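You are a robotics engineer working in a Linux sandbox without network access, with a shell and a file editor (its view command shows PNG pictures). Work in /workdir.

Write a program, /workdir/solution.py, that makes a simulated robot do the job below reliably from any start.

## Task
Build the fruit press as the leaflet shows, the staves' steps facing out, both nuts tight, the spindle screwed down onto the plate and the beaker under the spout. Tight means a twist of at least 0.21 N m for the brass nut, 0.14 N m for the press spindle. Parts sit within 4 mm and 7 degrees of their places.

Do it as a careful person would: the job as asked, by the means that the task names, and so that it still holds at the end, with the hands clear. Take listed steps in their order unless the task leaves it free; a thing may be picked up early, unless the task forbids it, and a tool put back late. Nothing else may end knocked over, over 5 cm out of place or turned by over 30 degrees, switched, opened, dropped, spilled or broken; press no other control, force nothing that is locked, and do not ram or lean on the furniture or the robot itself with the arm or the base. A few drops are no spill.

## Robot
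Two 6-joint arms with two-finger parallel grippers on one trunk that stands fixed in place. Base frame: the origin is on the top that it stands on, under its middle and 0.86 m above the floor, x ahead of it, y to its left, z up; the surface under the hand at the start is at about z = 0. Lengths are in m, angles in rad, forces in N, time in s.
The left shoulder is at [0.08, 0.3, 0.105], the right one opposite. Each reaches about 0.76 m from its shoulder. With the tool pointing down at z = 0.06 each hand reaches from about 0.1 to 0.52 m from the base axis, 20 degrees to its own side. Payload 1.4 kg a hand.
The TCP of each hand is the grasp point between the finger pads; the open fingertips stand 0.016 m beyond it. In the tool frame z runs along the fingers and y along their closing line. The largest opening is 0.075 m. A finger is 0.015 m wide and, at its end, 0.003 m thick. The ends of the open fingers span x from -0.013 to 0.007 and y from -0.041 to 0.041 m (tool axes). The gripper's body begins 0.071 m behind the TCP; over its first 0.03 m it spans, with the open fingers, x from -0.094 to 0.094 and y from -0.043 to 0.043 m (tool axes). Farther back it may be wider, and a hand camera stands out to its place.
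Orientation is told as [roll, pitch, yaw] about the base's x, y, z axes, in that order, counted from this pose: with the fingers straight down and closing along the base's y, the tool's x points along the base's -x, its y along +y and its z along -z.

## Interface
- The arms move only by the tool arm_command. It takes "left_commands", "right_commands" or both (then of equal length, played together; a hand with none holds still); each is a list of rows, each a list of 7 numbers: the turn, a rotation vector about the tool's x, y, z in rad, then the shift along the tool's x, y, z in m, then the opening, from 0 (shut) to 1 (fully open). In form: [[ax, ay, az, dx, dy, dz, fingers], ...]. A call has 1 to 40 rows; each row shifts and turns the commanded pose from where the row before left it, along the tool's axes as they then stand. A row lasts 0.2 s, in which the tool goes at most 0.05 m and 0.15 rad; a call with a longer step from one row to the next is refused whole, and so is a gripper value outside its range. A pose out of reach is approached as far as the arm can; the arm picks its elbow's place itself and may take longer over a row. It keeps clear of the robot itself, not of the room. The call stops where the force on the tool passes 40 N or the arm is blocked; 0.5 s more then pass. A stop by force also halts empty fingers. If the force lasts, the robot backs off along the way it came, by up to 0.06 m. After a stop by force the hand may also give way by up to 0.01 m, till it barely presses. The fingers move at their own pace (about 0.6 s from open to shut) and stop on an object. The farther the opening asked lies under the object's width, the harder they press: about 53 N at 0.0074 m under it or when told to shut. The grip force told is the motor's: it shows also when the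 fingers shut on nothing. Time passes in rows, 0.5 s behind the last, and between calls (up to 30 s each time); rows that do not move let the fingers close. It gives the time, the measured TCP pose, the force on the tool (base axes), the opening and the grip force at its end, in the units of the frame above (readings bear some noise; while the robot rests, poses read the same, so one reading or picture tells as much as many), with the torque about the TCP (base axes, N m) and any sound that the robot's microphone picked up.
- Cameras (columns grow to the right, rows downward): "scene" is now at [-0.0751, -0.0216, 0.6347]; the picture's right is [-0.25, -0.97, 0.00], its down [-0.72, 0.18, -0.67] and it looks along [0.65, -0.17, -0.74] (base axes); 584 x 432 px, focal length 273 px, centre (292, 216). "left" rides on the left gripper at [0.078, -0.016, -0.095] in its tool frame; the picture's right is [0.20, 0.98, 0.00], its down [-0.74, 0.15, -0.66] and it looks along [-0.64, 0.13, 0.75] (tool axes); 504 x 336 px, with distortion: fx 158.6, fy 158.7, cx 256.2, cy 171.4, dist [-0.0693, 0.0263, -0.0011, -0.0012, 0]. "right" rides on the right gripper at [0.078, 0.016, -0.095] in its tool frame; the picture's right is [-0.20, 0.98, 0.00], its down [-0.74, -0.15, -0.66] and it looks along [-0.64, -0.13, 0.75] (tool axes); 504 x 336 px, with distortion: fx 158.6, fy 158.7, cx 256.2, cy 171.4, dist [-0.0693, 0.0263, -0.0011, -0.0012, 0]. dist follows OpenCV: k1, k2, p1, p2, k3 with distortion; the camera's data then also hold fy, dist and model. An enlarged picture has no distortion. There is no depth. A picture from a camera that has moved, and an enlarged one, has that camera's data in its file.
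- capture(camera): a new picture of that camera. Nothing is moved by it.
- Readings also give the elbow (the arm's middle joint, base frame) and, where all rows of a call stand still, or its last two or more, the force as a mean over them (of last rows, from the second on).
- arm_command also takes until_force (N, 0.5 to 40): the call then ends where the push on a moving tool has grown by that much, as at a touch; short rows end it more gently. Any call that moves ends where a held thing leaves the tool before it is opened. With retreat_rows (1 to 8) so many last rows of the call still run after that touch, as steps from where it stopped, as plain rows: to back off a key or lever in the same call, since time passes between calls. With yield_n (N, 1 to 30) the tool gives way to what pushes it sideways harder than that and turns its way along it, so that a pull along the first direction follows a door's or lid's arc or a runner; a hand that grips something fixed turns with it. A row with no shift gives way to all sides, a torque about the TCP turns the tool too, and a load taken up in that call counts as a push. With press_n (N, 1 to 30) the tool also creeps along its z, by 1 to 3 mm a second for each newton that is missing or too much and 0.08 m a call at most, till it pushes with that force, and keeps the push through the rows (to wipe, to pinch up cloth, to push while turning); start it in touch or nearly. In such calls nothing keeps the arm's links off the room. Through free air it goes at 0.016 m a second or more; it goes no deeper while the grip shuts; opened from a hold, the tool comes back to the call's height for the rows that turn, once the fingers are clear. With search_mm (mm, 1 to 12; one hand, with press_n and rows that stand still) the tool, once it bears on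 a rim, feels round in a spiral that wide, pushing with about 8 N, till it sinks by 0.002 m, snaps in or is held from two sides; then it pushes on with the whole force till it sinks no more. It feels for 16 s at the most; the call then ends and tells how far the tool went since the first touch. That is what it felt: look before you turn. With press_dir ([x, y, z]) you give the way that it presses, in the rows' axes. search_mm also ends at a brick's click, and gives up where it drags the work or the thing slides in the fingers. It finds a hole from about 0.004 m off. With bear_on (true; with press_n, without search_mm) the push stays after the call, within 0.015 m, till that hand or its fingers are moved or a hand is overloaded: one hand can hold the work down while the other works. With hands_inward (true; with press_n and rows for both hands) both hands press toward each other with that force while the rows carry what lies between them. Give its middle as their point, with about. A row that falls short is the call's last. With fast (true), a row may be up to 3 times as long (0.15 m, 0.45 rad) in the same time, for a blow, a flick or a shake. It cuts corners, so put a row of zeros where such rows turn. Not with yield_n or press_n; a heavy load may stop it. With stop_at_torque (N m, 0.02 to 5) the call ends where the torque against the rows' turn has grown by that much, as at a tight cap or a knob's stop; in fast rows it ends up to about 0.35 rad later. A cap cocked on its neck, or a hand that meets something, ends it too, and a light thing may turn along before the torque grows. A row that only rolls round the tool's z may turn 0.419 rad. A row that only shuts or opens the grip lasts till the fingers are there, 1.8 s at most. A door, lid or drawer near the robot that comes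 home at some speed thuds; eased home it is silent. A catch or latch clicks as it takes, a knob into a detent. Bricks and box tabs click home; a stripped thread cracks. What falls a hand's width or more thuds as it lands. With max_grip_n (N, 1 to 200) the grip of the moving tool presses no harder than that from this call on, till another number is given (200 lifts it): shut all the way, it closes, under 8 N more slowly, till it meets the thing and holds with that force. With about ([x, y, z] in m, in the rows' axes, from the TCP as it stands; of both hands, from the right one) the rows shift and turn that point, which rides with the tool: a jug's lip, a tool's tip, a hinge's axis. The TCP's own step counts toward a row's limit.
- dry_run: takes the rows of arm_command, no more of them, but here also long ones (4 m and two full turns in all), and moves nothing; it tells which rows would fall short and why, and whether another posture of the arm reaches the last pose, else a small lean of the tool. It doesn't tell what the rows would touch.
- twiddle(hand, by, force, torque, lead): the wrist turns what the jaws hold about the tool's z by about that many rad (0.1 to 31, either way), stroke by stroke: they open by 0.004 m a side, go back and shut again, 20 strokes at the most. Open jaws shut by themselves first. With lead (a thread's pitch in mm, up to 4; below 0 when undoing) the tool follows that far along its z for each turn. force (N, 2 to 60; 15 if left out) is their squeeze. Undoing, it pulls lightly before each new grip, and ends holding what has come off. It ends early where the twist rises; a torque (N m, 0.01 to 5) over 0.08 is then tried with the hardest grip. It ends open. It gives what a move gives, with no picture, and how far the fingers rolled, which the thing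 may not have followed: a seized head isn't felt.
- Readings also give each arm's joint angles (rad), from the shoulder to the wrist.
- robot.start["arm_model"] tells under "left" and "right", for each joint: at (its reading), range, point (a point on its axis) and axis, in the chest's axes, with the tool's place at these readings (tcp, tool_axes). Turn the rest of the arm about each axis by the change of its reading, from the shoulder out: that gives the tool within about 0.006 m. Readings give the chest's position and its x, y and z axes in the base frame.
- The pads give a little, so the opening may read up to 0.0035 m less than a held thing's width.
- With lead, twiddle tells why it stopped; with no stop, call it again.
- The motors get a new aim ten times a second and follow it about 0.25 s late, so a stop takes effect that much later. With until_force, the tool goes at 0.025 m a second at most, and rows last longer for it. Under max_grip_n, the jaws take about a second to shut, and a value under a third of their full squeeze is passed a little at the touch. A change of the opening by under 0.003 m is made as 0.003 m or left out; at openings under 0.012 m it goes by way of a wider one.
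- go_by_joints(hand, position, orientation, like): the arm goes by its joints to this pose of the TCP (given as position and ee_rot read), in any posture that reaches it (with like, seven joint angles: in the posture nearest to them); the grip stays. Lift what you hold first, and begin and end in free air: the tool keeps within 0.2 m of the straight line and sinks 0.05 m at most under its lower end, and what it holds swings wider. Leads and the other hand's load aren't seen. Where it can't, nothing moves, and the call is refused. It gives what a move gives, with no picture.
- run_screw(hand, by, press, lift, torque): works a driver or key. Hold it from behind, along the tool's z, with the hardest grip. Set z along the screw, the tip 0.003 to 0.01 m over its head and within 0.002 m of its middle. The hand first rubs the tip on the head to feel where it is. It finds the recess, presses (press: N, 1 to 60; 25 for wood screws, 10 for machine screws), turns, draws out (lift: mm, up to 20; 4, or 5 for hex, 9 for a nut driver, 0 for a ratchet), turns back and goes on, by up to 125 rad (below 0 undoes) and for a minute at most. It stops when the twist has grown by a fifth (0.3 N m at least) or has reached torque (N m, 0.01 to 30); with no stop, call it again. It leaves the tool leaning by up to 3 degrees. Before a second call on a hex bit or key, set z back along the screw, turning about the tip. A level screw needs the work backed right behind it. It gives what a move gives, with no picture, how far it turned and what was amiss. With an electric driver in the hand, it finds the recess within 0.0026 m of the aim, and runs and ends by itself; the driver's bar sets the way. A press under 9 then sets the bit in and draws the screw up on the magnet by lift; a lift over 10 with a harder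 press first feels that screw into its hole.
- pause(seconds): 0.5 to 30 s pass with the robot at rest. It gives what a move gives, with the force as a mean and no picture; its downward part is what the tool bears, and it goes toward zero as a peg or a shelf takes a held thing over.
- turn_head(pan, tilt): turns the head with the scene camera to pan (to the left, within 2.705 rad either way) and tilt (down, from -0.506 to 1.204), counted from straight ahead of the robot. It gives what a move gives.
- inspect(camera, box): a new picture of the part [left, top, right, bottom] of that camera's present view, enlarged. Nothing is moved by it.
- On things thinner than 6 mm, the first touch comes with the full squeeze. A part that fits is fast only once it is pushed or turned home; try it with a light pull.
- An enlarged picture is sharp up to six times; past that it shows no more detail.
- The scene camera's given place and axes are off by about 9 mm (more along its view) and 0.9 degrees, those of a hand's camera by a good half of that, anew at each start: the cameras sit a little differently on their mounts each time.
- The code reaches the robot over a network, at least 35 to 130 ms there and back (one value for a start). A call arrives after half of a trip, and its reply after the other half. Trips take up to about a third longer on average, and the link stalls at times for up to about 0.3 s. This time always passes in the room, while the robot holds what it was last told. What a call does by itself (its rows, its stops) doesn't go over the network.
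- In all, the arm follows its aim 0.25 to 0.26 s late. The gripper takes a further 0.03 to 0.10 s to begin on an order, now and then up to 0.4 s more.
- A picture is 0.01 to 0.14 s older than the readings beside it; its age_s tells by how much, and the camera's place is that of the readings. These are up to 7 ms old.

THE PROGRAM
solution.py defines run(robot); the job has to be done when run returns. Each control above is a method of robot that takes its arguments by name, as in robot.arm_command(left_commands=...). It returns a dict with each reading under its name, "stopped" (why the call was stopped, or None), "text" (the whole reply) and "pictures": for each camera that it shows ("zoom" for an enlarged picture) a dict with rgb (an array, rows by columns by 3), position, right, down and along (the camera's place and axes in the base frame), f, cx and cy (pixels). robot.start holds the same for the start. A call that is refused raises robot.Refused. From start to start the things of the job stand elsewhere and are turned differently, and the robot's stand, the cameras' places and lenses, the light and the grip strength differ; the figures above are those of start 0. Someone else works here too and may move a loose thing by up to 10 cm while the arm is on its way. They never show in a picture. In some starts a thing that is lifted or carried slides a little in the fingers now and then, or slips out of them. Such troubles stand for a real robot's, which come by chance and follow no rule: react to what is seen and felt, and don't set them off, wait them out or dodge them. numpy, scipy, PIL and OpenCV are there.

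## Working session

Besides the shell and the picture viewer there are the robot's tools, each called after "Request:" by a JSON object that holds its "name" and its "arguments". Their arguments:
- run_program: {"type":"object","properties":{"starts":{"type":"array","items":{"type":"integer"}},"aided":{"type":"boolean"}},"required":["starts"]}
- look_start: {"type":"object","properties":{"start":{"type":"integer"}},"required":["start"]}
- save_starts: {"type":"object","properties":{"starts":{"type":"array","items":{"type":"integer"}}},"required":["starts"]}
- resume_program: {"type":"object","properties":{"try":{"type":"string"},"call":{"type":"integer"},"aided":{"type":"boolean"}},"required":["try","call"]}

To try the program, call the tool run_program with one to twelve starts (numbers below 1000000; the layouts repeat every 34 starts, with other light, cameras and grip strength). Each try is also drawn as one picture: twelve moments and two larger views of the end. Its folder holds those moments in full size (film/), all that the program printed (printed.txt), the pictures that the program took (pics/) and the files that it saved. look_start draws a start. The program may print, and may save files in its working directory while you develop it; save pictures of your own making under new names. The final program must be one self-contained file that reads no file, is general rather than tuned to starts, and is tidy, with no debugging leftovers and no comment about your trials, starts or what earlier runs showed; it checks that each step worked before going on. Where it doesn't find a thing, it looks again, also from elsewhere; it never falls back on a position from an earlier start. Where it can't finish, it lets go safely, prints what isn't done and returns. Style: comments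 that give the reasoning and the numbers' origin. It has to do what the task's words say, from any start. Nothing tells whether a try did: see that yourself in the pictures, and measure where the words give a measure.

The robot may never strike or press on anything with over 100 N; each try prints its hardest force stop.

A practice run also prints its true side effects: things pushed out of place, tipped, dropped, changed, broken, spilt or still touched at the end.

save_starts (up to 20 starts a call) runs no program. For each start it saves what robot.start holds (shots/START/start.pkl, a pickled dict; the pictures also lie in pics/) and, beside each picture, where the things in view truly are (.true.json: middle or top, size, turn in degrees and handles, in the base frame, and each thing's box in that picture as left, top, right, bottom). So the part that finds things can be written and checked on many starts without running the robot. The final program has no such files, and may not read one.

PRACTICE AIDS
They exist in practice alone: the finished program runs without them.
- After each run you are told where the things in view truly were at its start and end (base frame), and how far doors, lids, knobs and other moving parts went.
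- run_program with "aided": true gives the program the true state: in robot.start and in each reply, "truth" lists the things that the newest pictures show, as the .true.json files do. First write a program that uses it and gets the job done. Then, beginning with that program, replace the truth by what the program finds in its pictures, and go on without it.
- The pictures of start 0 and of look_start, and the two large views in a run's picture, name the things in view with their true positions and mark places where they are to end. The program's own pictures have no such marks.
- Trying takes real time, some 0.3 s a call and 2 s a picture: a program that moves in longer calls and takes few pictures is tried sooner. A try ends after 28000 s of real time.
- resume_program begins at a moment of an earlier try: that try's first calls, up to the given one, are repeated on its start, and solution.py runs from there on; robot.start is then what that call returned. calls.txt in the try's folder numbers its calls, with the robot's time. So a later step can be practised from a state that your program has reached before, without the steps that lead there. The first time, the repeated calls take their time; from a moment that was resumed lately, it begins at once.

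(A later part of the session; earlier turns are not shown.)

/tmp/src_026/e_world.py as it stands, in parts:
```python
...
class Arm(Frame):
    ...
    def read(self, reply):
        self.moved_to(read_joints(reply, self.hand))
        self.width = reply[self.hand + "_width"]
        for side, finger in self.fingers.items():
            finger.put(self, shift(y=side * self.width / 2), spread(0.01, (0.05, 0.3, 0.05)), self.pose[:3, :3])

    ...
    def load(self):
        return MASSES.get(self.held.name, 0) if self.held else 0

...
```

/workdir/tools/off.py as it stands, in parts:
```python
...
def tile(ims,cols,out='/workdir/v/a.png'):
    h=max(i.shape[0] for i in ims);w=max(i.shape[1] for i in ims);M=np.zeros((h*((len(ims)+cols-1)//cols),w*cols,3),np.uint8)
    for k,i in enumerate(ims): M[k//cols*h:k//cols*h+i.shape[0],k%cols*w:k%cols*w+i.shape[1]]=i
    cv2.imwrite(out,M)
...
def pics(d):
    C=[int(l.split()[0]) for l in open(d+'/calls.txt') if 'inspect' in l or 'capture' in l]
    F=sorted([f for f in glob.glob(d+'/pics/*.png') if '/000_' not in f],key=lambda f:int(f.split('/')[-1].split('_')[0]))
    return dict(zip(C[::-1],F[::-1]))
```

Request:
{"name": "run_program", "arguments": {"starts": [224,225,226,227,228,229,230,231,232,233]}}

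```text
start 224: the program ran to its end; ended at 2200 s after 1729 calls; force stops 0; side effects: none; picture: runs/026_start224/film.png
truly, at the start (base frame, m): press stand middle [0.346, 0.056, 0.11], turned -97.0 degrees; oak stave middle [0.461, 0.417, 0.052], turned -99.0 degrees; oak stave middle [0.454, 0.366, 0.052], turned -99.0 degrees; oak stave middle [0.446, 0.314, 0.052], turned -99.0 degrees; oak stave middle [0.438, 0.263, 0.052], turned -99.0 degrees; oak stave middle [0.431, 0.211, 0.052], turned -99.0 degrees; oak stave middle [0.52, 0.356, 0.052], turned -99.0 degrees; oak stave middle [0.512, 0.304, 0.052], turned -99.0 degrees; oak stave middle [0.505, 0.253, 0.052], turned -99.0 degrees; oak stave middle [0.497, 0.201, 0.052], turned -99.0 degrees; steel hoop middle [0.34, 0.37, 0.027], turned -99.0 degrees; mash sieve middle [0.324, -0.188, 0.053], turned -112.0 degrees; press plate middle [0.202, -0.143, 0.029], turned -171.0 degrees; press beam middle [0.432, -0.234, 0.034], turned -99.0 degrees; juice beaker middle [0.32, 0.237, 0.034], turned -99.0 degrees; brass nut middle [0.182, -0.229, 0.019], turned -53.0 degrees
truly, at the end (base frame, m): press stand middle [0.346, 0.056, 0.11], turned -97.0 degrees; oak stave middle [0.433, 0.075, 0.115], turned 120.0 degrees; oak stave middle [0.41, 0.097, 0.115], turned 156.0 degrees; oak stave middle [0.379, 0.101, 0.115], turned -169.0 degrees; oak stave middle [0.367, 0.004, 0.115], turned -25.0 degrees; oak stave middle [0.351, 0.085, 0.115], turned -133.0 degrees; oak stave middle [0.438, 0.044, 0.115], turned 83.0 degrees; oak stave middle [0.338, 0.057, 0.115], turned -96.0 degrees; oak stave middle [0.344, 0.026, 0.115], turned -61.0 degrees; oak stave middle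 [0.426, 0.016, 0.115], turned 47.0 degrees; oak stave middle [0.398, 0.0, 0.115], turned 11.0 degrees; steel hoop middle [0.389, 0.051, 0.146], turned 173.0 degrees; mash sieve middle [0.389, 0.051, 0.132], turned -115.0 degrees; press plate middle [0.389, 0.051, 0.17], turned 149.0 degrees; press beam middle [0.389, 0.051, 0.203], turned -97.0 degrees; juice beaker middle [0.284, 0.062, 0.04], turned -43.0 degrees
The press is built.

start 225: the program ran to its end; ended at 2231 s after 1617 calls; force stops 0; side effects: none; picture: runs/026_start225/film.png
truly, at the start (base frame, m): press stand middle [0.329, 0.167, 0.11], turned -92.0 degrees; oak stave middle [0.386, 0.542, 0.052], turned -92.0 degrees; oak stave middle [0.385, 0.49, 0.052], turned -92.0 degrees; oak stave middle [0.383, 0.438, 0.052], turned -92.0 degrees; oak stave middle [0.381, 0.386, 0.052], turned -92.0 degrees; oak stave middle [0.38, 0.334, 0.052], turned -92.0 degrees; oak stave middle [0.453, 0.54, 0.052], turned -92.0 degrees; oak stave middle [0.452, 0.488, 0.052], turned -92.0 degrees; oak stave middle [0.45, 0.436, 0.052], turned -92.0 degrees; oak stave middle [0.448, 0.384, 0.052], turned -92.0 degrees; oak stave middle [0.447, 0.332, 0.052], turned -92.0 degrees; steel hoop middle [0.271, 0.481, 0.027], turned -92.0 degrees; mash sieve middle [0.339, -0.025, 0.053], turned -92.0 degrees; press plate middle [0.134, -0.031, 0.017], turned 133.0 degrees; press beam middle [0.434, -0.108, 0.034], turned -92.0 degrees; juice beaker middle [0.267, 0.346, 0.034], turned -92.0 degrees
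truly, at the end (base frame, m): press stand middle [0.33, 0.167, 0.11], turned -92.0 degrees; oak stave middle [0.415, 0.194, 0.115], turned 124.0 degrees; oak stave middle [0.423, 0.165, 0.115], turned 88.0 degrees; oak stave middle [0.355, 0.117, 0.115], turned -20.0 degrees; oak stave middle [0.412, 0.134, 0.115], turned 52.0 degrees; oak stave middle [0.386, 0.117, 0.115], turned 16.0 degrees; oak stave middle [0.332, 0.197, 0.115], turned -129.0 degrees; oak stave middle [0.358, 0.215, 0.115], turned -164.0 degrees; oak stave middle [0.322, 0.168, 0.115], turned -92.0 degrees; oak stave middle [0.33, 0.137, 0.115], turned -57.0 degrees; steel hoop middle [0.373, 0.166, 0.144], turned 178.0 degrees; mash sieve middle [0.372, 0.165, 0.132], turned -31.0 degrees; press plate middle [0.373, 0.164, 0.17], turned -108.0 degrees; press beam middle [0.372, 0.167, 0.203], turned -92.0 degrees; juice beaker middle [0.267, 0.168, 0.04], turned -30.0 degrees; brass nut middle [0.375, 0.259, 0.216], turned -168.0 degrees
The press is built.

start 226: the program ran to its end; ended at 2234 s after 2017 calls; force stops 0; side effects: none; picture: runs/026_start226/film.png
truly, at the start (base frame, m): press stand middle [0.256, -0.021, 0.11], turned -86.0 degrees; oak stave middle [0.31, 0.352, 0.052], turned -87.0 degrees; oak stave middle [0.313, 0.3, 0.052], turned -87.0 degrees; oak stave middle [0.316, 0.248, 0.052], turned -87.0 degrees; oak stave middle [0.318, 0.196, 0.052], turned -87.0 degrees; oak stave middle [0.321, 0.144, 0.052], turned -87.0 degrees; oak stave middle [0.377, 0.356, 0.052], turned -87.0 degrees; oak stave middle [0.38, 0.304, 0.052], turned -87.0 degrees; oak stave middle [0.382, 0.252, 0.052], turned -87.0 degrees; oak stave middle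 [0.385, 0.2, 0.052], turned -87.0 degrees; oak stave middle [0.388, 0.148, 0.052], turned -87.0 degrees; steel hoop middle [0.201, 0.282, 0.027], turned -87.0 degrees; mash sieve middle [0.311, -0.217, 0.053], turned -87.0 degrees; press plate middle [0.172, -0.207, 0.029], turned 14.0 degrees; press beam middle [0.412, -0.291, 0.034], turned -87.0 degrees; juice beaker middle [0.208, 0.147, 0.034], turned -87.0 degrees
truly, at the end (base frame, m): press stand middle [0.256, -0.021, 0.11], turned -86.0 degrees; oak stave middle [0.349, -0.015, 0.115], turned 95.0 degrees; oak stave middle [0.259, -0.051, 0.115], turned -50.0 degrees; oak stave middle [0.279, 0.029, 0.115], turned -159.0 degrees; oak stave middle [0.286, -0.068, 0.115], turned -14.0 degrees; oak stave middle [0.341, -0.045, 0.115], turned 58.0 degrees; oak stave middle [0.337, 0.014, 0.115], turned 130.0 degrees; oak stave middle [0.255, 0.009, 0.115], turned -122.0 degrees; oak stave middle [0.247, -0.021, 0.115], turned -87.0 degrees; oak stave middle [0.31, 0.031, 0.115], turned 165.0 degrees; oak stave middle [0.317, -0.065, 0.115], turned 22.0 degrees; steel hoop middle [0.297, -0.018, 0.144], turned 4.0 degrees; mash sieve middle [0.298, -0.018, 0.132], turned -81.0 degrees; press plate middle [0.299, -0.017, 0.17], turned -16.0 degrees; press beam middle [0.298, -0.019, 0.203], turned 94.0 degrees; juice beaker middle [0.191, -0.024, 0.04], turned -127.0 degrees
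The press is built.

start 227: the program ran to its end; ended at 2184 s after 1817 calls; force stops 0; side effects: none; picture: runs/026_start227/film.png
truly, at the start (base frame, m): press stand middle [0.31, 0.149, 0.11], turned -92.0 degrees; oak stave middle [0.367, 0.526, 0.052], turned -91.0 degrees; oak stave middle [0.367, 0.474, 0.052], turned -91.0 degrees; oak stave middle [0.366, 0.422, 0.052], turned -91.0 degrees; oak stave middle [0.365, 0.37, 0.052], turned -91.0 degrees; oak stave middle [0.365, 0.318, 0.052], turned -91.0 degrees; oak stave middle [0.434, 0.525, 0.052], turned -91.0 degrees; oak stave middle [0.434, 0.473, 0.052], turned -91.0 degrees; oak stave middle [0.433, 0.421, 0.052], turned -91.0 degrees; oak stave middle [0.432, 0.369, 0.052], turned -91.0 degrees; oak stave middle [0.432, 0.317, 0.052], turned -91.0 degrees; steel hoop middle [0.253, 0.463, 0.027], turned -91.0 degrees; mash sieve middle [0.331, -0.042, 0.053], turned -91.0 degrees; press plate middle [0.146, -0.072, 0.024], turned 1.0 degrees; press beam middle [0.427, -0.123, 0.034], turned -91.0 degrees; juice beaker middle [0.185, 0.349, 0.034], turned 0.0 degrees
truly, at the end (base frame, m): press stand middle [0.31, 0.149, 0.11], turned -92.0 degrees; oak stave middle [0.367, 0.098, 0.115], turned 15.0 degrees; oak stave middle [0.395, 0.175, 0.115], turned 124.0 degrees; oak stave middle [0.404, 0.146, 0.115], turned 88.0 degrees; oak stave middle [0.311, 0.118, 0.115], turned -56.0 degrees; oak stave middle [0.302, 0.149, 0.115], turned -92.0 degrees; oak stave middle [0.393, 0.116, 0.115], turned 51.0 degrees; oak stave middle [0.339, 0.196, 0.115], turned -164.0 degrees; oak stave middle [0.313, 0.179, 0.115], turned -129.0 degrees; oak stave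 middle [0.336, 0.099, 0.115], turned -21.0 degrees; steel hoop middle [0.353, 0.147, 0.144], turned 178.0 degrees; mash sieve middle [0.353, 0.146, 0.132], turned -49.0 degrees; press plate middle [0.353, 0.145, 0.17], turned 121.0 degrees; press beam middle [0.352, 0.148, 0.203], turned -92.0 degrees; juice beaker middle [0.248, 0.15, 0.04], turned -151.0 degrees; brass nut middle [0.356, 0.24, 0.216], turned 121.0 degrees
The press is built.

start 228: the program ran to its end; ended at 1900 s after 1461 calls; force stops 0; side effects: none; picture: runs/026_start228/film.png
truly, at the start (base frame, m): press stand middle [0.341, 0.019, 0.11], turned -87.0 degrees; oak stave middle [0.364, 0.398, 0.052], turned -86.0 degrees; oak stave middle [0.368, 0.346, 0.052], turned -86.0 degrees; oak stave middle [0.372, 0.294, 0.052], turned -86.0 degrees; oak stave middle [0.376, 0.242, 0.052], turned -86.0 degrees; oak stave middle [0.379, 0.19, 0.052], turned -86.0 degrees; oak stave middle [0.431, 0.403, 0.052], turned -86.0 degrees; oak stave middle [0.435, 0.351, 0.052], turned -86.0 degrees; oak stave middle [0.439, 0.299, 0.052], turned -86.0 degrees; oak stave middle [0.442, 0.247, 0.052], turned -86.0 degrees; oak stave middle [0.446, 0.195, 0.052], turned -86.0 degrees; steel hoop middle [0.256, 0.326, 0.027], turned -86.0 degrees; mash sieve middle [0.376, -0.171, 0.053], turned -86.0 degrees; press plate middle [0.27, -0.214, 0.029], turned 76.0 degrees; press beam middle [0.479, -0.243, 0.034], turned -86.0 degrees; juice beaker middle [0.231, 0.178, 0.034], turned -117.0 degrees
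truly, at the end (base frame, m): press stand middle [0.341, 0.019, 0.11], turned -87.0 degrees; oak stave middle [0.435, 0.023, 0.115], turned 93.0 degrees; oak stave middle [0.397, 0.07, 0.115], turned 165.0 degrees; oak stave middle [0.334, 0.018, 0.115], turned -87.0 degrees; oak stave middle [0.402, -0.026, 0.115], turned 21.0 degrees; oak stave middle [0.427, -0.007, 0.115], turned 56.0 degrees; oak stave middle [0.424, 0.053, 0.115], turned 129.0 degrees; oak stave middle [0.366, 0.069, 0.115], turned -159.0 degrees; oak stave middle [0.341, 0.049, 0.115], turned -123.0 degrees; oak stave middle [0.344, -0.011, 0.115], turned -51.0 degrees; oak stave middle [0.37, -0.028, 0.115], turned -15.0 degrees; steel hoop middle [0.385, 0.021, 0.144], turned -177.0 degrees; mash sieve middle [0.384, 0.022, 0.132], turned -32.0 degrees; press plate middle [0.384, 0.023, 0.17], turned 66.0 degrees; press beam middle [0.385, 0.021, 0.203], turned -87.0 degrees; juice beaker middle [0.277, 0.015, 0.04], turned -54.0 degrees
The press is built.

start 229: the program ran to its end; ended at 2159 s after 1579 calls; force stops 0; side effects: none; picture: runs/026_start229/film.png
truly, at the start (base frame, m): press stand middle [0.332, 0.036, 0.11], turned -99.0 degrees; oak stave middle [0.417, 0.405, 0.052], turned -96.0 degrees; oak stave middle [0.411, 0.353, 0.052], turned -96.0 degrees; oak stave middle [0.405, 0.301, 0.052], turned -96.0 degrees; oak stave middle [0.4, 0.25, 0.052], turned -96.0 degrees; oak stave middle [0.394, 0.198, 0.052], turned -96.0 degrees; oak stave middle [0.478, 0.345, 0.052], turned -96.0 degrees; oak stave middle [0.472, 0.294, 0.052], turned -96.0 degrees; oak stave middle [0.466, 0.242, 0.052], turned -96.0 degrees; oak stave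 middle [0.46, 0.19, 0.052], turned -96.0 degrees; steel hoop middle [0.298, 0.353, 0.027], turned -96.0 degrees; mash sieve middle [0.352, -0.16, 0.053], turned 174.0 degrees; press plate middle [0.115, -0.152, 0.017], turned -164.0 degrees; press beam middle [0.412, -0.247, 0.034], turned -96.0 degrees; juice beaker middle [0.251, 0.23, 0.034], turned 174.0 degrees; brass nut middle [0.205, -0.227, 0.019], turned -130.0 degrees
truly, at the end (base frame, m): press stand middle [0.332, 0.036, 0.11], turned -99.0 degrees; oak stave middle [0.419, 0.054, 0.115], turned 118.0 degrees; oak stave middle [0.366, 0.08, 0.115], turned -171.0 degrees; oak stave middle [0.329, 0.007, 0.115], turned -63.0 degrees; oak stave middle [0.351, -0.016, 0.115], turned -27.0 degrees; oak stave middle [0.383, -0.02, 0.115], turned 9.0 degrees; oak stave middle [0.325, 0.037, 0.115], turned -98.0 degrees; oak stave middle [0.411, -0.006, 0.115], turned 46.0 degrees; oak stave middle [0.424, 0.022, 0.115], turned 81.0 degrees; oak stave middle [0.338, 0.066, 0.115], turned -135.0 degrees; steel hoop middle [0.375, 0.03, 0.144], turned 171.0 degrees; mash sieve middle [0.375, 0.03, 0.132], turned 154.0 degrees; press plate middle [0.375, 0.03, 0.17], turned -122.0 degrees; press beam middle [0.375, 0.031, 0.203], turned -99.0 degrees; juice beaker middle [0.27, 0.045, 0.04], turned -141.0 degrees; brass nut middle [0.36, -0.062, 0.216], turned -50.0 degrees
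The press is built.

start 230: the program ran to its end; ended at 2010 s after 1462 calls; force stops 0; side effects: none; picture: runs/026_start230/film.png
truly, at the start (base frame, m): press stand middle [0.332, 0.011, 0.11], turned -83.0 degrees; oak stave middle [0.334, 0.39, 0.052], turned -83.0 degrees; oak stave middle [0.34, 0.338, 0.052], turned -83.0 degrees; oak stave middle [0.346, 0.287, 0.052], turned -83.0 degrees; oak stave middle [0.352, 0.235, 0.052], turned -83.0 degrees; oak stave middle [0.358, 0.184, 0.052], turned -83.0 degrees; oak stave middle [0.401, 0.398, 0.052], turned -83.0 degrees; oak stave middle [0.407, 0.346, 0.052], turned -83.0 degrees; oak stave middle [0.413, 0.295, 0.052], turned -83.0 degrees; oak stave middle [0.419, 0.243, 0.052], turned -83.0 degrees; oak stave middle [0.425, 0.191, 0.052], turned -83.0 degrees; steel hoop middle [0.229, 0.314, 0.027], turned -83.0 degrees; mash sieve middle [0.356, -0.211, 0.053], turned -180.0 degrees; press plate middle [0.157, -0.162, 0.017], turned -120.0 degrees; press beam middle [0.476, -0.246, 0.034], turned -83.0 degrees; juice beaker middle [0.186, 0.177, 0.034], turned 124.0 degrees
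truly, at the end (base frame, m): press stand middle [0.332, 0.011, 0.11], turned -83.0 degrees; oak stave middle [0.425, 0.022, 0.115], turned 97.0 degrees; oak stave middle [0.385, 0.066, 0.115], turned 169.0 degrees; oak stave middle [0.324, 0.01, 0.115], turned -83.0 degrees; oak stave middle [0.365, -0.034, 0.115], turned -11.0 degrees; oak stave middle [0.419, -0.009, 0.115], turned 60.0 degrees; oak stave middle [0.412, 0.05, 0.115], turned 133.0 degrees; oak stave middle [0.353, 0.063, 0.115], turned -155.0 degrees; oak stave middle [0.33, 0.042, 0.115], turned -119.0 degrees; oak stave middle [0.337, -0.018, 0.115], turned -47.0 degrees; oak stave middle [0.396, -0.03, 0.115], turned 24.0 degrees; steel hoop middle [0.374, 0.016, 0.144], turned 7.0 degrees; mash sieve middle [0.374, 0.017, 0.132], turned 171.0 degrees; press plate middle [0.374, 0.017, 0.17], turned -161.0 degrees; press beam middle [0.375, 0.017, 0.203], turned -83.0 degrees; juice beaker middle [0.271, 0.005, 0.04], turned -156.0 degrees
The press is built.

start 231: the program ran to its end; ended at 2030 s after 1608 calls; force stops 0; side effects: none; picture: runs/026_start231/film.png
truly, at the start (base frame, m): press stand middle [0.347, -0.005, 0.11], turned -96.0 degrees; oak stave middle [0.425, 0.377, 0.052], turned -94.0 degrees; oak stave middle [0.422, 0.325, 0.052], turned -94.0 degrees; oak stave middle [0.418, 0.273, 0.052], turned -94.0 degrees; oak stave middle [0.415, 0.221, 0.052], turned -94.0 degrees; oak stave middle [0.412, 0.169, 0.052], turned -94.0 degrees; oak stave middle [0.492, 0.373, 0.052], turned -94.0 degrees; oak stave middle [0.489, 0.321, 0.052], turned -94.0 degrees; oak stave middle [0.485, 0.269, 0.052], turned -94.0 degrees; oak stave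 middle [0.482, 0.217, 0.052], turned -94.0 degrees; oak stave middle [0.479, 0.165, 0.052], turned -94.0 degrees; steel hoop middle [0.308, 0.32, 0.027], turned -94.0 degrees; mash sieve middle [0.354, -0.196, 0.053], turned -94.0 degrees; press plate middle [0.223, -0.225, 0.029], turned 15.0 degrees; press beam middle [0.445, -0.282, 0.034], turned -94.0 degrees; juice beaker middle [0.19, 0.255, 0.022], turned 141.0 degrees
truly, at the end (base frame, m): press stand middle [0.347, -0.005, 0.11], turned -96.0 degrees; oak stave middle [0.433, 0.016, 0.115], turned 121.0 degrees; oak stave middle [0.41, 0.038, 0.115], turned 158.0 degrees; oak stave middle [0.34, -0.005, 0.115], turned -96.0 degrees; oak stave middle [0.345, -0.035, 0.115], turned -60.0 degrees; oak stave middle [0.369, -0.056, 0.115], turned -24.0 degrees; oak stave middle [0.378, 0.041, 0.115], turned -167.0 degrees; oak stave middle [0.401, -0.059, 0.115], turned 13.0 degrees; oak stave middle [0.44, -0.014, 0.115], turned 84.0 degrees; oak stave middle [0.428, -0.043, 0.115], turned 48.0 degrees; oak stave middle [0.351, 0.024, 0.115], turned -132.0 degrees; steel hoop middle [0.39, -0.009, 0.144], turned 175.0 degrees; mash sieve middle [0.391, -0.008, 0.132], turned -13.0 degrees; press plate middle [0.39, -0.008, 0.17], turned -4.0 degrees; press beam middle [0.389, -0.009, 0.203], turned -96.0 degrees; juice beaker middle [0.285, 0.0, 0.041], turned 24.0 degrees
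The press is built.

start 232: the program ran to its end; ended at 2075 s after 1616 calls; force stops 0; side effects: none; picture: runs/026_start232/film.png
truly, at the start (base frame, m): press stand middle [0.303, -0.095, 0.11], turned -96.0 degrees; oak stave middle [0.357, 0.274, 0.052], turned -98.0 degrees; oak stave middle [0.349, 0.223, 0.052], turned -98.0 degrees; oak stave middle [0.342, 0.171, 0.052], turned -98.0 degrees; oak stave middle [0.334, 0.12, 0.052], turned -98.0 degrees; oak stave middle [0.327, 0.069, 0.052], turned -98.0 degrees; oak stave middle [0.423, 0.265, 0.052], turned -98.0 degrees; oak stave middle [0.415, 0.213, 0.052], turned -98.0 degrees; oak stave middle [0.408, 0.162, 0.052], turned -98.0 degrees; oak stave middle [0.401, 0.11, 0.052], turned -98.0 degrees; oak stave middle [0.393, 0.059, 0.052], turned -98.0 degrees; steel hoop middle [0.236, 0.227, 0.027], turned -98.0 degrees; mash sieve middle [0.321, -0.327, 0.053], turned 80.0 degrees; press plate middle [0.169, -0.273, 0.029], turned 169.0 degrees; press beam middle [0.388, -0.385, 0.034], turned -97.0 degrees; juice beaker middle [0.216, 0.094, 0.034], turned -98.0 degrees
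truly, at the end (base frame, m): press stand middle [0.303, -0.095, 0.11], turned -96.0 degrees; oak stave middle [0.39, -0.075, 0.115], turned 120.0 degrees; oak stave middle [0.302, -0.125, 0.115], turned -60.0 degrees; oak stave middle [0.367, -0.053, 0.115], turned 155.0 degrees; oak stave middle [0.325, -0.146, 0.115], turned -25.0 degrees; oak stave middle [0.383, -0.133, 0.115], turned 47.0 degrees; oak stave middle [0.297, -0.094, 0.115], turned -96.0 degrees; oak stave middle [0.308, -0.065, 0.115], turned -132.0 degrees; oak stave middle [0.336, -0.05, 0.115], turned -168.0 degrees; oak stave middle [0.356, -0.149, 0.115], turned 12.0 degrees; oak stave middle [0.396, -0.105, 0.115], turned 84.0 degrees; steel hoop middle [0.348, -0.1, 0.144], turned 173.0 degrees; mash sieve middle [0.347, -0.1, 0.132], turned 147.0 degrees; press plate middle [0.348, -0.1, 0.17], turned -173.0 degrees; press beam middle [0.346, -0.1, 0.203], turned -96.0 degrees; juice beaker middle [0.24, -0.089, 0.04], turned -34.0 degrees
The press is built.

start 233: the program ran to its end; ended at 1949 s after 1456 calls; force stops 0; side effects: none; picture: runs/026_start233/film.png
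truly, at the start (base frame, m): press stand middle [0.327, 0.14, 0.11], turned -95.0 degrees; oak stave middle [0.404, 0.518, 0.052], turned -94.0 degrees; oak stave middle [0.4, 0.466, 0.052], turned -94.0 degrees; oak stave middle [0.396, 0.414, 0.052], turned -94.0 degrees; oak stave middle [0.392, 0.363, 0.052], turned -94.0 degrees; oak stave middle [0.388, 0.311, 0.052], turned -94.0 degrees; oak stave middle [0.471, 0.513, 0.052], turned -94.0 degrees; oak stave middle [0.467, 0.461, 0.052], turned -94.0 degrees; oak stave middle [0.463, 0.409, 0.052], turned -94.0 degrees; oak stave middle [0.459, 0.358, 0.052], turned -94.0 degrees; oak stave middle [0.455, 0.306, 0.052], turned -94.0 degrees; steel hoop middle [0.287, 0.463, 0.027], turned -94.0 degrees; mash sieve middle [0.32, -0.052, 0.053], turned -150.0 degrees; press plate middle [0.14, -0.06, 0.023], turned 78.0 degrees; press beam middle [0.422, -0.133, 0.034], turned -94.0 degrees; juice beaker middle [0.246, 0.331, 0.034], turned 40.0 degrees
truly, at the end (base frame, m): press stand middle [0.327, 0.14, 0.11], turned -95.0 degrees; oak stave middle [0.413, 0.162, 0.115], turned 121.0 degrees; oak stave middle [0.42, 0.131, 0.115], turned 85.0 degrees; oak stave middle [0.349, 0.089, 0.115], turned -25.0 degrees; oak stave middle [0.408, 0.102, 0.115], turned 48.0 degrees; oak stave middle [0.38, 0.086, 0.115], turned 12.0 degrees; oak stave middle [0.358, 0.186, 0.115], turned -168.0 degrees; oak stave middle [0.331, 0.17, 0.115], turned -132.0 degrees; oak stave middle [0.319, 0.141, 0.115], turned -95.0 degrees; oak stave middle [0.325, 0.11, 0.115], turned -59.0 degrees; steel hoop middle [0.37, 0.136, 0.144], turned 175.0 degrees; mash sieve middle [0.37, 0.136, 0.132], turned -101.0 degrees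; press plate middle [0.371, 0.137, 0.17], turned -169.0 degrees; press beam middle [0.369, 0.137, 0.203], turned -96.0 degrees; juice beaker middle [0.265, 0.145, 0.04], turned -11.0 degrees; brass nut middle [0.378, 0.229, 0.216], turned -104.0 degrees
The press is built.
```

```bash
cd /workdir; cmp solution.py /tmp/solution_026.py && echo same; for d in runs/026_start*; do [ -d $d ] || continue; echo "== $d calls=$(wc -l < $d/calls.txt)"; grep -n -i "pause" $d/calls.txt | cut -c1-120; cat $d/printed.txt | tail -8; done; ls runs/026_start224; cat tools/t68.py
```

```text
same
== runs/026_start224 calls=1729
1074:1074 1069.6 s pause
The press is built.
== runs/026_start225 calls=1617
567:567 671.6 s pause
The press is built.
== runs/026_start226 calls=2016
298:298 354.4 s pause
561:561 625.4 s pause
1484:1484 1447.4 s pause
The press is built.
== runs/026_start227 calls=1817
156:156 217.6 s pause
947:947 858.9 s pause
The press is built.
== runs/026_start228 calls=1461
The press is built.
== runs/026_start229 calls=1579
The press is built.
== runs/026_start230 calls=1462
The press is built.
== runs/026_start231 calls=1608
The press is built.
== runs/026_start232 calls=1616
211:211 267.4 s pause
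647:647 684.1 s pause
The press is built.
== runs/026_start233 calls=1456
The press is built.
calls.txt
film
film.png
pics
printed.txt
solution.py
exec(open('/workdir/tools/off.py').read())
d='runs/'+sys.argv[1];a,b=int(sys.argv[2]),int(sys.argv[3])
P=pics(d);ims=[]
for c in sorted(P):
    if a<=c<=b:
        im=cv2.resize(cv2.imread(P[c]),(400,296));cv2.putText(im,str(c),(4,16),0,.6,(0,255,255),2);ims.append(im)
tile(ims[:20],4,sys.argv[4] if len(sys.argv)>4 else 'v/a.png')
print(' '.join('%s:%s:%s'%(l.split()[0],l.split()[1],l.split()[3][:3]) for l in open(d+'/calls.txt') if a<=int(l.split()[0])<=b))
```

```bash
cd /workdir; grep -n "pause" solution.py; grep -n "def recover" -A32 solution.py; 
python tools/t68.py 026_start224 1020 1110 v/m224.png >/dev/null
python tools/t68.py 026_start225 520 600 v/m225.png >/dev/null
python tools/t68.py 026_start226 260 330 v/m226a.png >/dev/null
python tools/t68.py 026_start226 520 595 v/m226b.png >/dev/null
python tools/t68.py 026_start226 1440 1520 v/m226c.png >/dev/null
python tools/t68.py 026_start227 115 190 v/m227a.png >/dev/null
python tools/t68.py 026_start227 905 980 v/m227b.png >/dev/null
python tools/t68.py 026_start232 170 245 v/m232a.png >/dev/null
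python tools/t68.py 026_start232 605 680 v/m232b.png >/dev/null
ls runs/026_start224/film; ls runs/026_start224/pics | tail -8
```

```text
2643:        self.take_in(self.ask("pause", seconds=0.7))
2640:    def recover(self):
2641-        """After a mishap: see what has become of a load, and free the fingers that carry nothing."""
2642-        # Fingers that have just lost their load need a moment to shut.
2643-        self.take_in(self.ask("pause", seconds=0.7))
2644-        for arm in self.arms.values():
2645-            if arm.held and arm.width < 0.8 * MM:
2646-                self.lost.append(arm.held)
2647-                arm.held.hand_to(None)
2648-                arm.held.found, arm.held.fell, arm.held = False, True, None
2649-            if not arm.held and arm.opening < max(arm.width - 3 * MM, MM):
2650-                self.send(arm, [arm.eased(8 * MM), arm.width + SPARE])
2651-            self.rise(arm)
2652-            if arm.held in self.lost:
2653-                self.lost = [thing for thing in self.lost if thing is not arm.held]
2654-                if not self.regain(arm):
2655-                    self.put_away(arm)
2656-        if self.stand in self.lost:
2657-            self.review([self.stand])
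2658-
2659-    def put_away(self, arm):
2660-        """Set a load down on any free spot, by feel."""
2661-        if arm.held:
2662-            spots = self.spots(arm.held)
2663-            move = self.best_move(arm.held, self.holds(arm.held), spots, np.ones(len(spots)))
2664-            if not move.score:
2665-                raise Trouble("there is no room to set the %s down" % arm.held.name)
2666-            self.set_down(arm, move.place, False)
2667-
2668-    def prepare(self):
2669-        self.persist(self.survey)
2670-        for arm in self.arms.values():
2671-            self.persist(self.calibrate, arm)
2672-        self.persist(self.find, [self.sieve, self.plate, self.beaker, self.spindle, *self.nuts], (), 7)
00_0s.png
01_54s.png
02_105s.png
03_204s.png
04_315s.png
05_492s.png
06_790s.png
07_978s.png
08_1206s.png
09_1488s.png
10_1833s.png
11_2200s.png
991_zoom.json
991_zoom.png
994_zoom.json
994_zoom.png
995_zoom.json
995_zoom.png
998_zoom.json
998_zoom.png
```

View /workdir/v/m224.png

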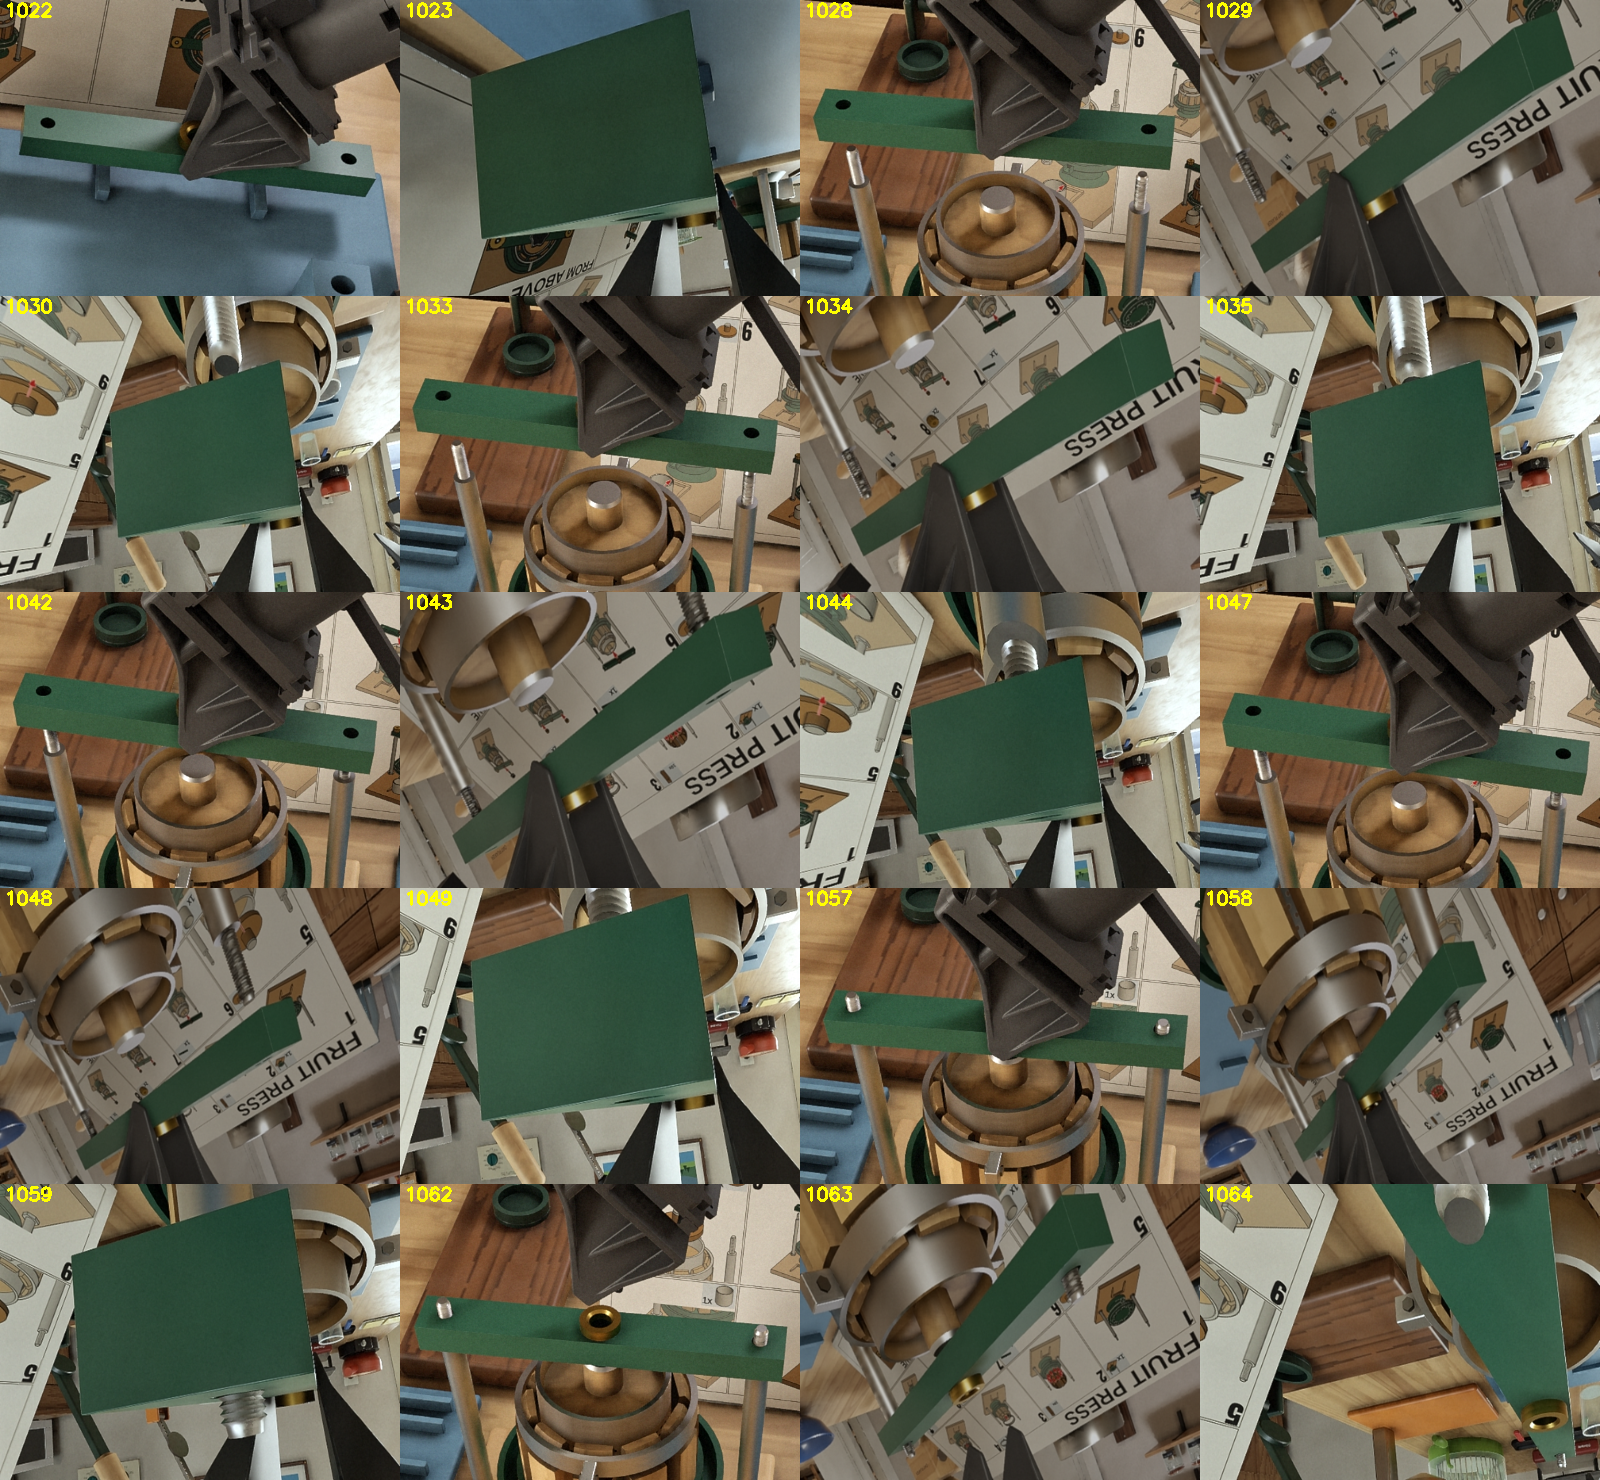

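View /workdir/runs/026_start226/film.png

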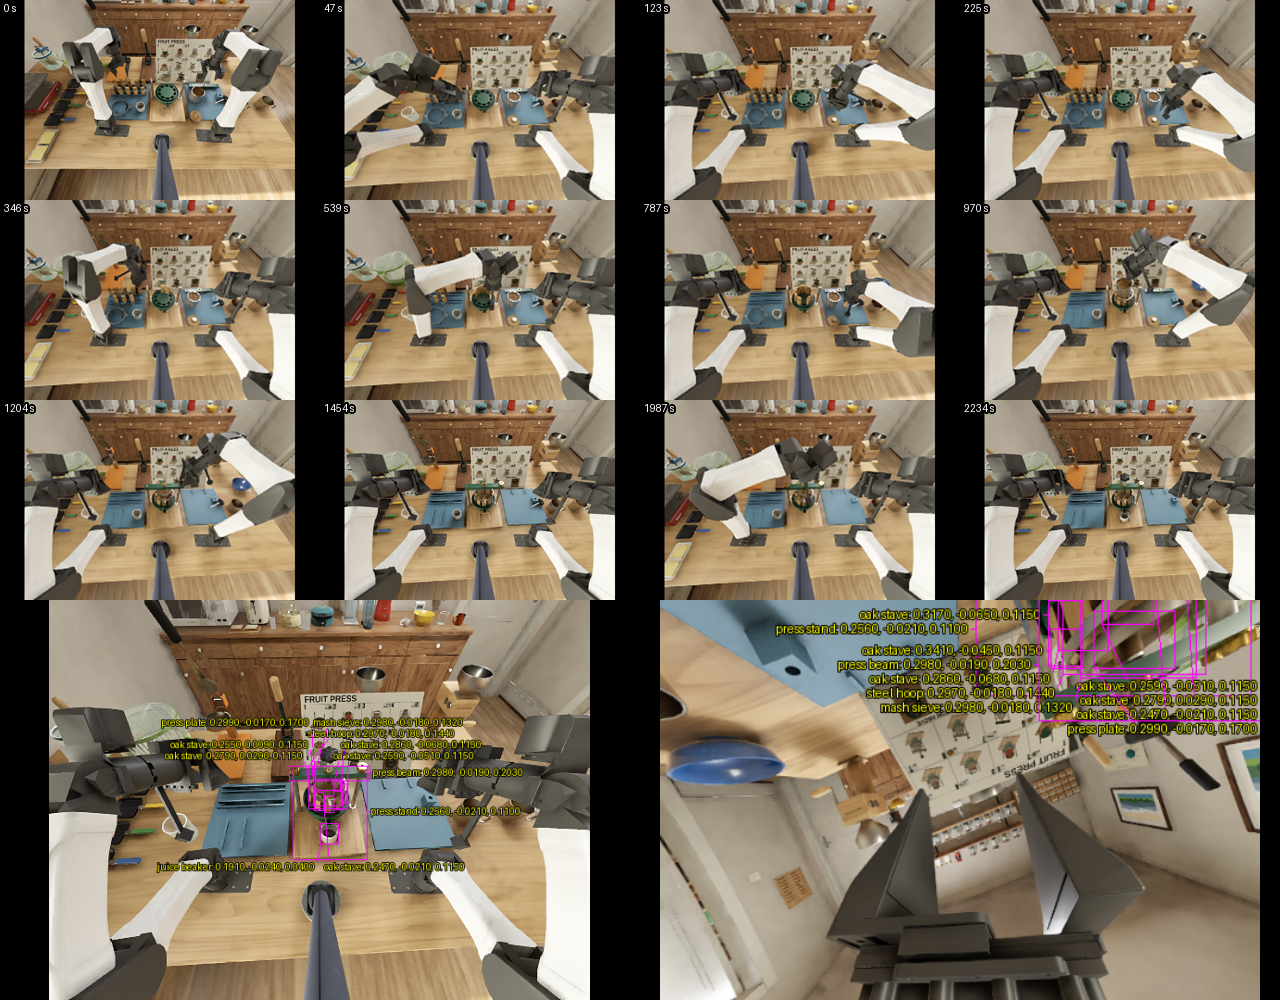

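```bash
cd /workdir; cat tools/off.py | head -50; sed -n 1060,1085p runs/026_start224/calls.txt; python -c "
import cv2;print(cv2.imread('runs/026_start226/film.png').shape, cv2.imread('runs/026_start224/film/11_2200s.png').shape)"
```

```text
import sys,glob,json,pickle,time,types
for f in sorted(glob.glob('/workdir/src/[a-z]_*.py')): exec(compile(open(f).read(),f,'exec'))
np.set_printoptions(precision=1,suppress=True,linewidth=200)
def pic(f): return dict({k:np.array(v) for k,v in json.load(open(f[:-3]+'json')).items()},rgb=cv2.imread(f)[...,::-1])
def start(k): return types.SimpleNamespace(start=pickle.load(open(f'/workdir/shots/{k}/start.pkl','rb')))
def truth(k): return [t for c in('scene','left','right') for t in json.load(open(f'/workdir/shots/{k}/pics/000_{c}.true.json'))['things']]
def draw(B,v,s=1,gain=1.2,things=None):
    im=cv2.resize(cv2.convertScaleAbs(v.rgb[...,::-1],alpha=gain),None,fx=s,fy=s,interpolation=cv2.INTER_CUBIC)
    for o,_,t in B.belief.sights([v],things or [t for t in B.fixed+B.parts if t.found],0):
        for u in (o.uv+.5)*s-.5: cv2.circle(im,tuple(np.rint(u*8).astype(int)),6,(0,0,255),-1,cv2.LINE_AA,3)
    return im
def tile(ims,cols,out='/workdir/v/a.png'):
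    h=max(i.shape[0] for i in ims);w=max(i.shape[1] for i in ims);M=np.zeros((h*((len(ims)+cols-1)//cols),w*cols,3),np.uint8)
    for k,i in enumerate(ims): M[k//cols*h:k//cols*h+i.shape[0],k%cols*w:k%cols*w+i.shape[1]]=i
    cv2.imwrite(out,M)
def rect(V,F,lim,s,grid=10):
    x,y=np.meshgrid(np.arange(lim[0],lim[1],1/s),np.arange(lim[3],lim[2],-1/s));o=0
    for v in V:
        X=apply(inv(v.camera.pose)@F,np.stack([x,y,0*x],-1)*MM);uv=v.pixels(X).astype('f4');o=np.where(v.holds(X,1)[...,None],cv2.remap(v.rgb,uv[...,0],uv[...,1],cv2.INTER_CUBIC),o)
    o=o[...,::-1].clip(0,255).astype('u1');g=o.copy()
    for a in range(-1000,1000,grid):
        c=(255,255,0) if a%(5*grid) else (0,0,255);u,w=int((a-lim[0])*s),int((lim[3]-a)*s);cv2.line(g,(u,0),(u,9999),c);cv2.line(g,(0,w),(9999,w),c)
        if a%(grid*(1 if grid*s>=30 else 5))==0:
            for im in(o,g): cv2.putText(im,str(a),(u-8,10),0,.33,(0,255,255));cv2.putText(im,str(a),(0,w+3),0,.33,(0,255,255))
    return cv2.addWeighted(o,.75,g,.25,0)
_d=open('/workdir/tools/dev.py').read();exec(_d[_d.index('def state_of'):_d.index('def mark')])
U=np.array([1/DEG]*3+[1e3]*3)
def job(d): return globals().get('Job',Eyes)(types.SimpleNamespace(start=pickle.load(open(d+'/start.pkl','rb'))))
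def look(j,d,n):
    s=pickle.load(open(d+'/look_%04d.pkl'%n,'rb'));set_state(j,s);F=j.belief.frames
    return [View(pic(pics(d)[c]),j.cameras[name]) for c,name in s['views']],[F[i] for i in s['wanted']],[F[i] for i in s['others']]
def looks(d): return [int(f[-8:-4]) for f in sorted(glob.glob(d+'/look_*.pkl'))]
@functools.lru_cache(50)
def pics(d):
    C=[int(l.split()[0]) for l in open(d+'/calls.txt') if 'inspect' in l or 'capture' in l]
    F=sorted([f for f in glob.glob(d+'/pics/*.png') if '/000_' not in f],key=lambda f:int(f.split('/')[-1].split('_')[0]))
    return dict(zip(C[::-1],F[::-1]))
1060 1049.8 s arm_command
1061 1051.2 s arm_command
1062 1051.3 s inspect
1063 1051.4 s inspect
1064 1051.5 s inspect
1065 1052.2 s inspect
1066 1058.7 s go_by_joints
1067 1061.7 s arm_command
1068 1062.5 s go_by_joints
1069 1067.7 s arm_command
1070 1067.8 s inspect
1071 1067.9 s inspect
1072 1068.1 s inspect
1073 1068.2 s inspect
1074 1069.6 s pause
1075 1070.4 s arm_command
1076 1070.5 s inspect
1077 1071.3 s arm_command
1078 1072.1 s go_by_joints
1079 1076.9 s arm_command
1080 1077.0 s capture
1081 1077.8 s go_by_joints
1082 1080.8 s arm_command
1083 1080.9 s inspect
1084 1081.0 s inspect
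1085 1081.3 s inspect
(1000, 1280, 3) (400, 640, 3)
```

```bash
cd /workdir; cat > /tmp/fin.py <<'E'
exec(open('/workdir/tools/off.py').read())
def scene(f):
    return json.load(open(f[:-3]+'json'))['position'][2]>0.55 and json.load(open(f[:-3]+'json'))['position'][0]<0.02
def lab(f,t,s=(400,296)):
    im=cv2.resize(cv2.imread(f),s);cv2.putText(im,t,(4,16),0,.6,(0,255,255),2);return im
ims=[]
for k in range(224,234):
    P=pics('runs/026_start%d'%k);S=[c for c in sorted(P) if scene(P[c])]
    ims.append(lab(P[S[-1]],'%d:%d'%(k,S[-1]),(500,370)))
tile(ims,4,'v/ends.png')
M=[(224,1074),(225,567),(226,298),(226,561),(226,1484),(227,156),(227,947),(232,211),(232,647)]
for g in range(3):
    ims=[]
    for k,c0 in M[g*3:g*3+3]:
        d='runs/026_start%d'%k;P=pics(d);C=sorted(P)
        a=[c for c in C if c<c0][-5:];b=[c for c in C if c>c0][:5]
        ims+=[lab(P[c],'%d:%d%s'%(k,c,'' if c<c0 else ' after'),(360,266)) for c in a+b]
        print(k,c0,' '.join('%s:%s'%(l.split()[0],l.split()[3][:3]) for l in open(d+'/calls.txt') if c0-18<=int(l.split()[0])<=c0+22))
    tile(ims,5,'v/mis%d.png'%g)
E
python /tmp/fin.py
```

```text
224 1074 1056:arm 1057:ins 1058:ins 1059:ins 1060:arm 1061:arm 1062:ins 1063:ins 1064:ins 1065:ins 1066:go_ 1067:arm 1068:go_ 1069:arm 1070:ins 1071:ins 1072:ins 1073:ins 1074:pau 1075:arm 1076:ins 1077:arm 1078:go_ 1079:arm 1080:cap 1081:go_ 1082:arm 1083:ins 1084:ins 1085:ins 1086:ins 1087:ins 1088:ins 1089:ins 1090:ins 1091:ins 1092:ins 1093:ins 1094:ins 1095:ins 1096:ins
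225 567 549:ins 550:ins 551:go_ 552:arm 553:ins 554:ins 555:arm 556:arm 557:ins 558:arm 559:arm 560:arm 561:arm 562:arm 563:arm 564:arm 565:arm 566:arm 567:pau 568:arm 569:arm 570:ins 571:go_ 572:arm 573:cap 574:go_ 575:arm 576:ins 577:ins 578:go_ 579:arm 580:ins 581:go_ 582:arm 583:ins 584:ins 585:arm 586:arm 587:ins 588:arm 589:arm
226 298 280:ins 281:ins 282:ins 283:ins 284:go_ 285:arm 286:ins 287:ins 288:arm 289:arm 290:ins 291:arm 292:arm 293:arm 294:arm 295:ins 296:ins 297:go_ 298:pau 299:go_ 300:arm 301:ins 302:ins 303:arm 304:arm 305:arm 306:arm 307:arm 308:arm 309:arm 310:arm 311:ins 312:ins 313:ins 314:go_ 315:arm 316:go_ 317:arm 318:ins 319:ins 320:arm
226 561 543:ins 544:go_ 545:arm 546:go_ 547:arm 548:ins 549:ins 550:arm 551:arm 552:ins 553:arm 554:arm 555:arm 556:arm 557:ins 558:ins 559:go_ 560:arm 561:pau 562:arm 563:ins 564:go_ 565:arm 566:cap 567:ins 568:ins 569:ins 570:ins 571:ins 572:ins 573:ins 574:ins 575:ins 576:ins 577:ins 578:ins 579:ins 580:ins 581:ins 582:ins 583:ins
226 1484 1466:ins 1467:ins 1468:arm 1469:arm 1470:ins 1471:arm 1472:arm 1473:arm 1474:arm 1475:arm 1476:arm 1477:arm 1478:arm 1479:arm 1480:arm 1481:ins 1482:ins 1483:arm 1484:pau 1485:arm 1486:arm 1487:arm 1488:ins 1489:arm 1490:arm 1491:cap 1492:ins 1493:ins 1494:ins 1495:ins 1496:ins 1497:ins 1498:ins 1499:ins 1500:ins 1501:ins 1502:ins 1503:ins 1504:ins 1505:ins 1506:ins
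227 156 138:ins 139:ins 140:arm 141:arm 142:ins 143:arm 144:arm 145:arm 146:ins 147:ins 148:go_ 149:arm 150:ins 151:ins 152:arm 153:arm 154:arm 155:arm 156:pau 157:arm 158:ins 159:go_ 160:arm 161:cap 162:ins 163:ins 164:ins 165:ins 166:ins 167:ins 168:ins 169:ins 170:ins 171:ins 172:ins 173:ins 174:ins 175:ins 176:ins 177:ins 178:ins
227 947 929:ins 930:ins 931:ins 932:go_ 933:arm 934:ins 935:ins 936:arm 937:arm 938:ins 939:arm 940:arm 941:arm 942:ins 943:ins 944:arm 945:go_ 946:arm 947:pau 948:arm 949:ins 950:ins 951:go_ 952:arm 953:cap 954:go_ 955:arm 956:ins 957:ins 958:go_ 959:arm 960:ins 961:ins 962:ins 963:ins 964:ins 965:ins 966:ins 967:ins 968:ins 969:ins
232 211 193:ins 194:ins 195:ins 196:arm 197:arm 198:ins 199:ins 200:ins 201:ins 202:go_ 203:arm 204:ins 205:ins 206:arm 207:arm 208:ins 209:arm 210:arm 211:pau 212:arm 213:arm 214:ins 215:arm 216:go_ 217:arm 218:cap 219:go_ 220:arm 221:ins 222:ins 223:go_ 224:arm 225:ins 226:go_ 227:arm 228:ins 229:ins 230:arm 231:arm 232:ins 233:arm
232 647 629:arm 630:ins 631:ins 632:ins 633:ins 634:arm 635:go_ 636:arm 637:go_ 638:arm 639:ins 640:ins 641:arm 642:arm 643:ins 644:arm 645:arm 646:arm 647:pau 648:arm 649:arm 650:ins 651:go_ 652:arm 653:cap 654:go_ 655:arm 656:ins 657:ins 658:go_ 659:arm 660:ins 661:go_ 662:arm 663:ins 664:ins 665:arm 666:arm 667:ins 668:arm 669:arm
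```

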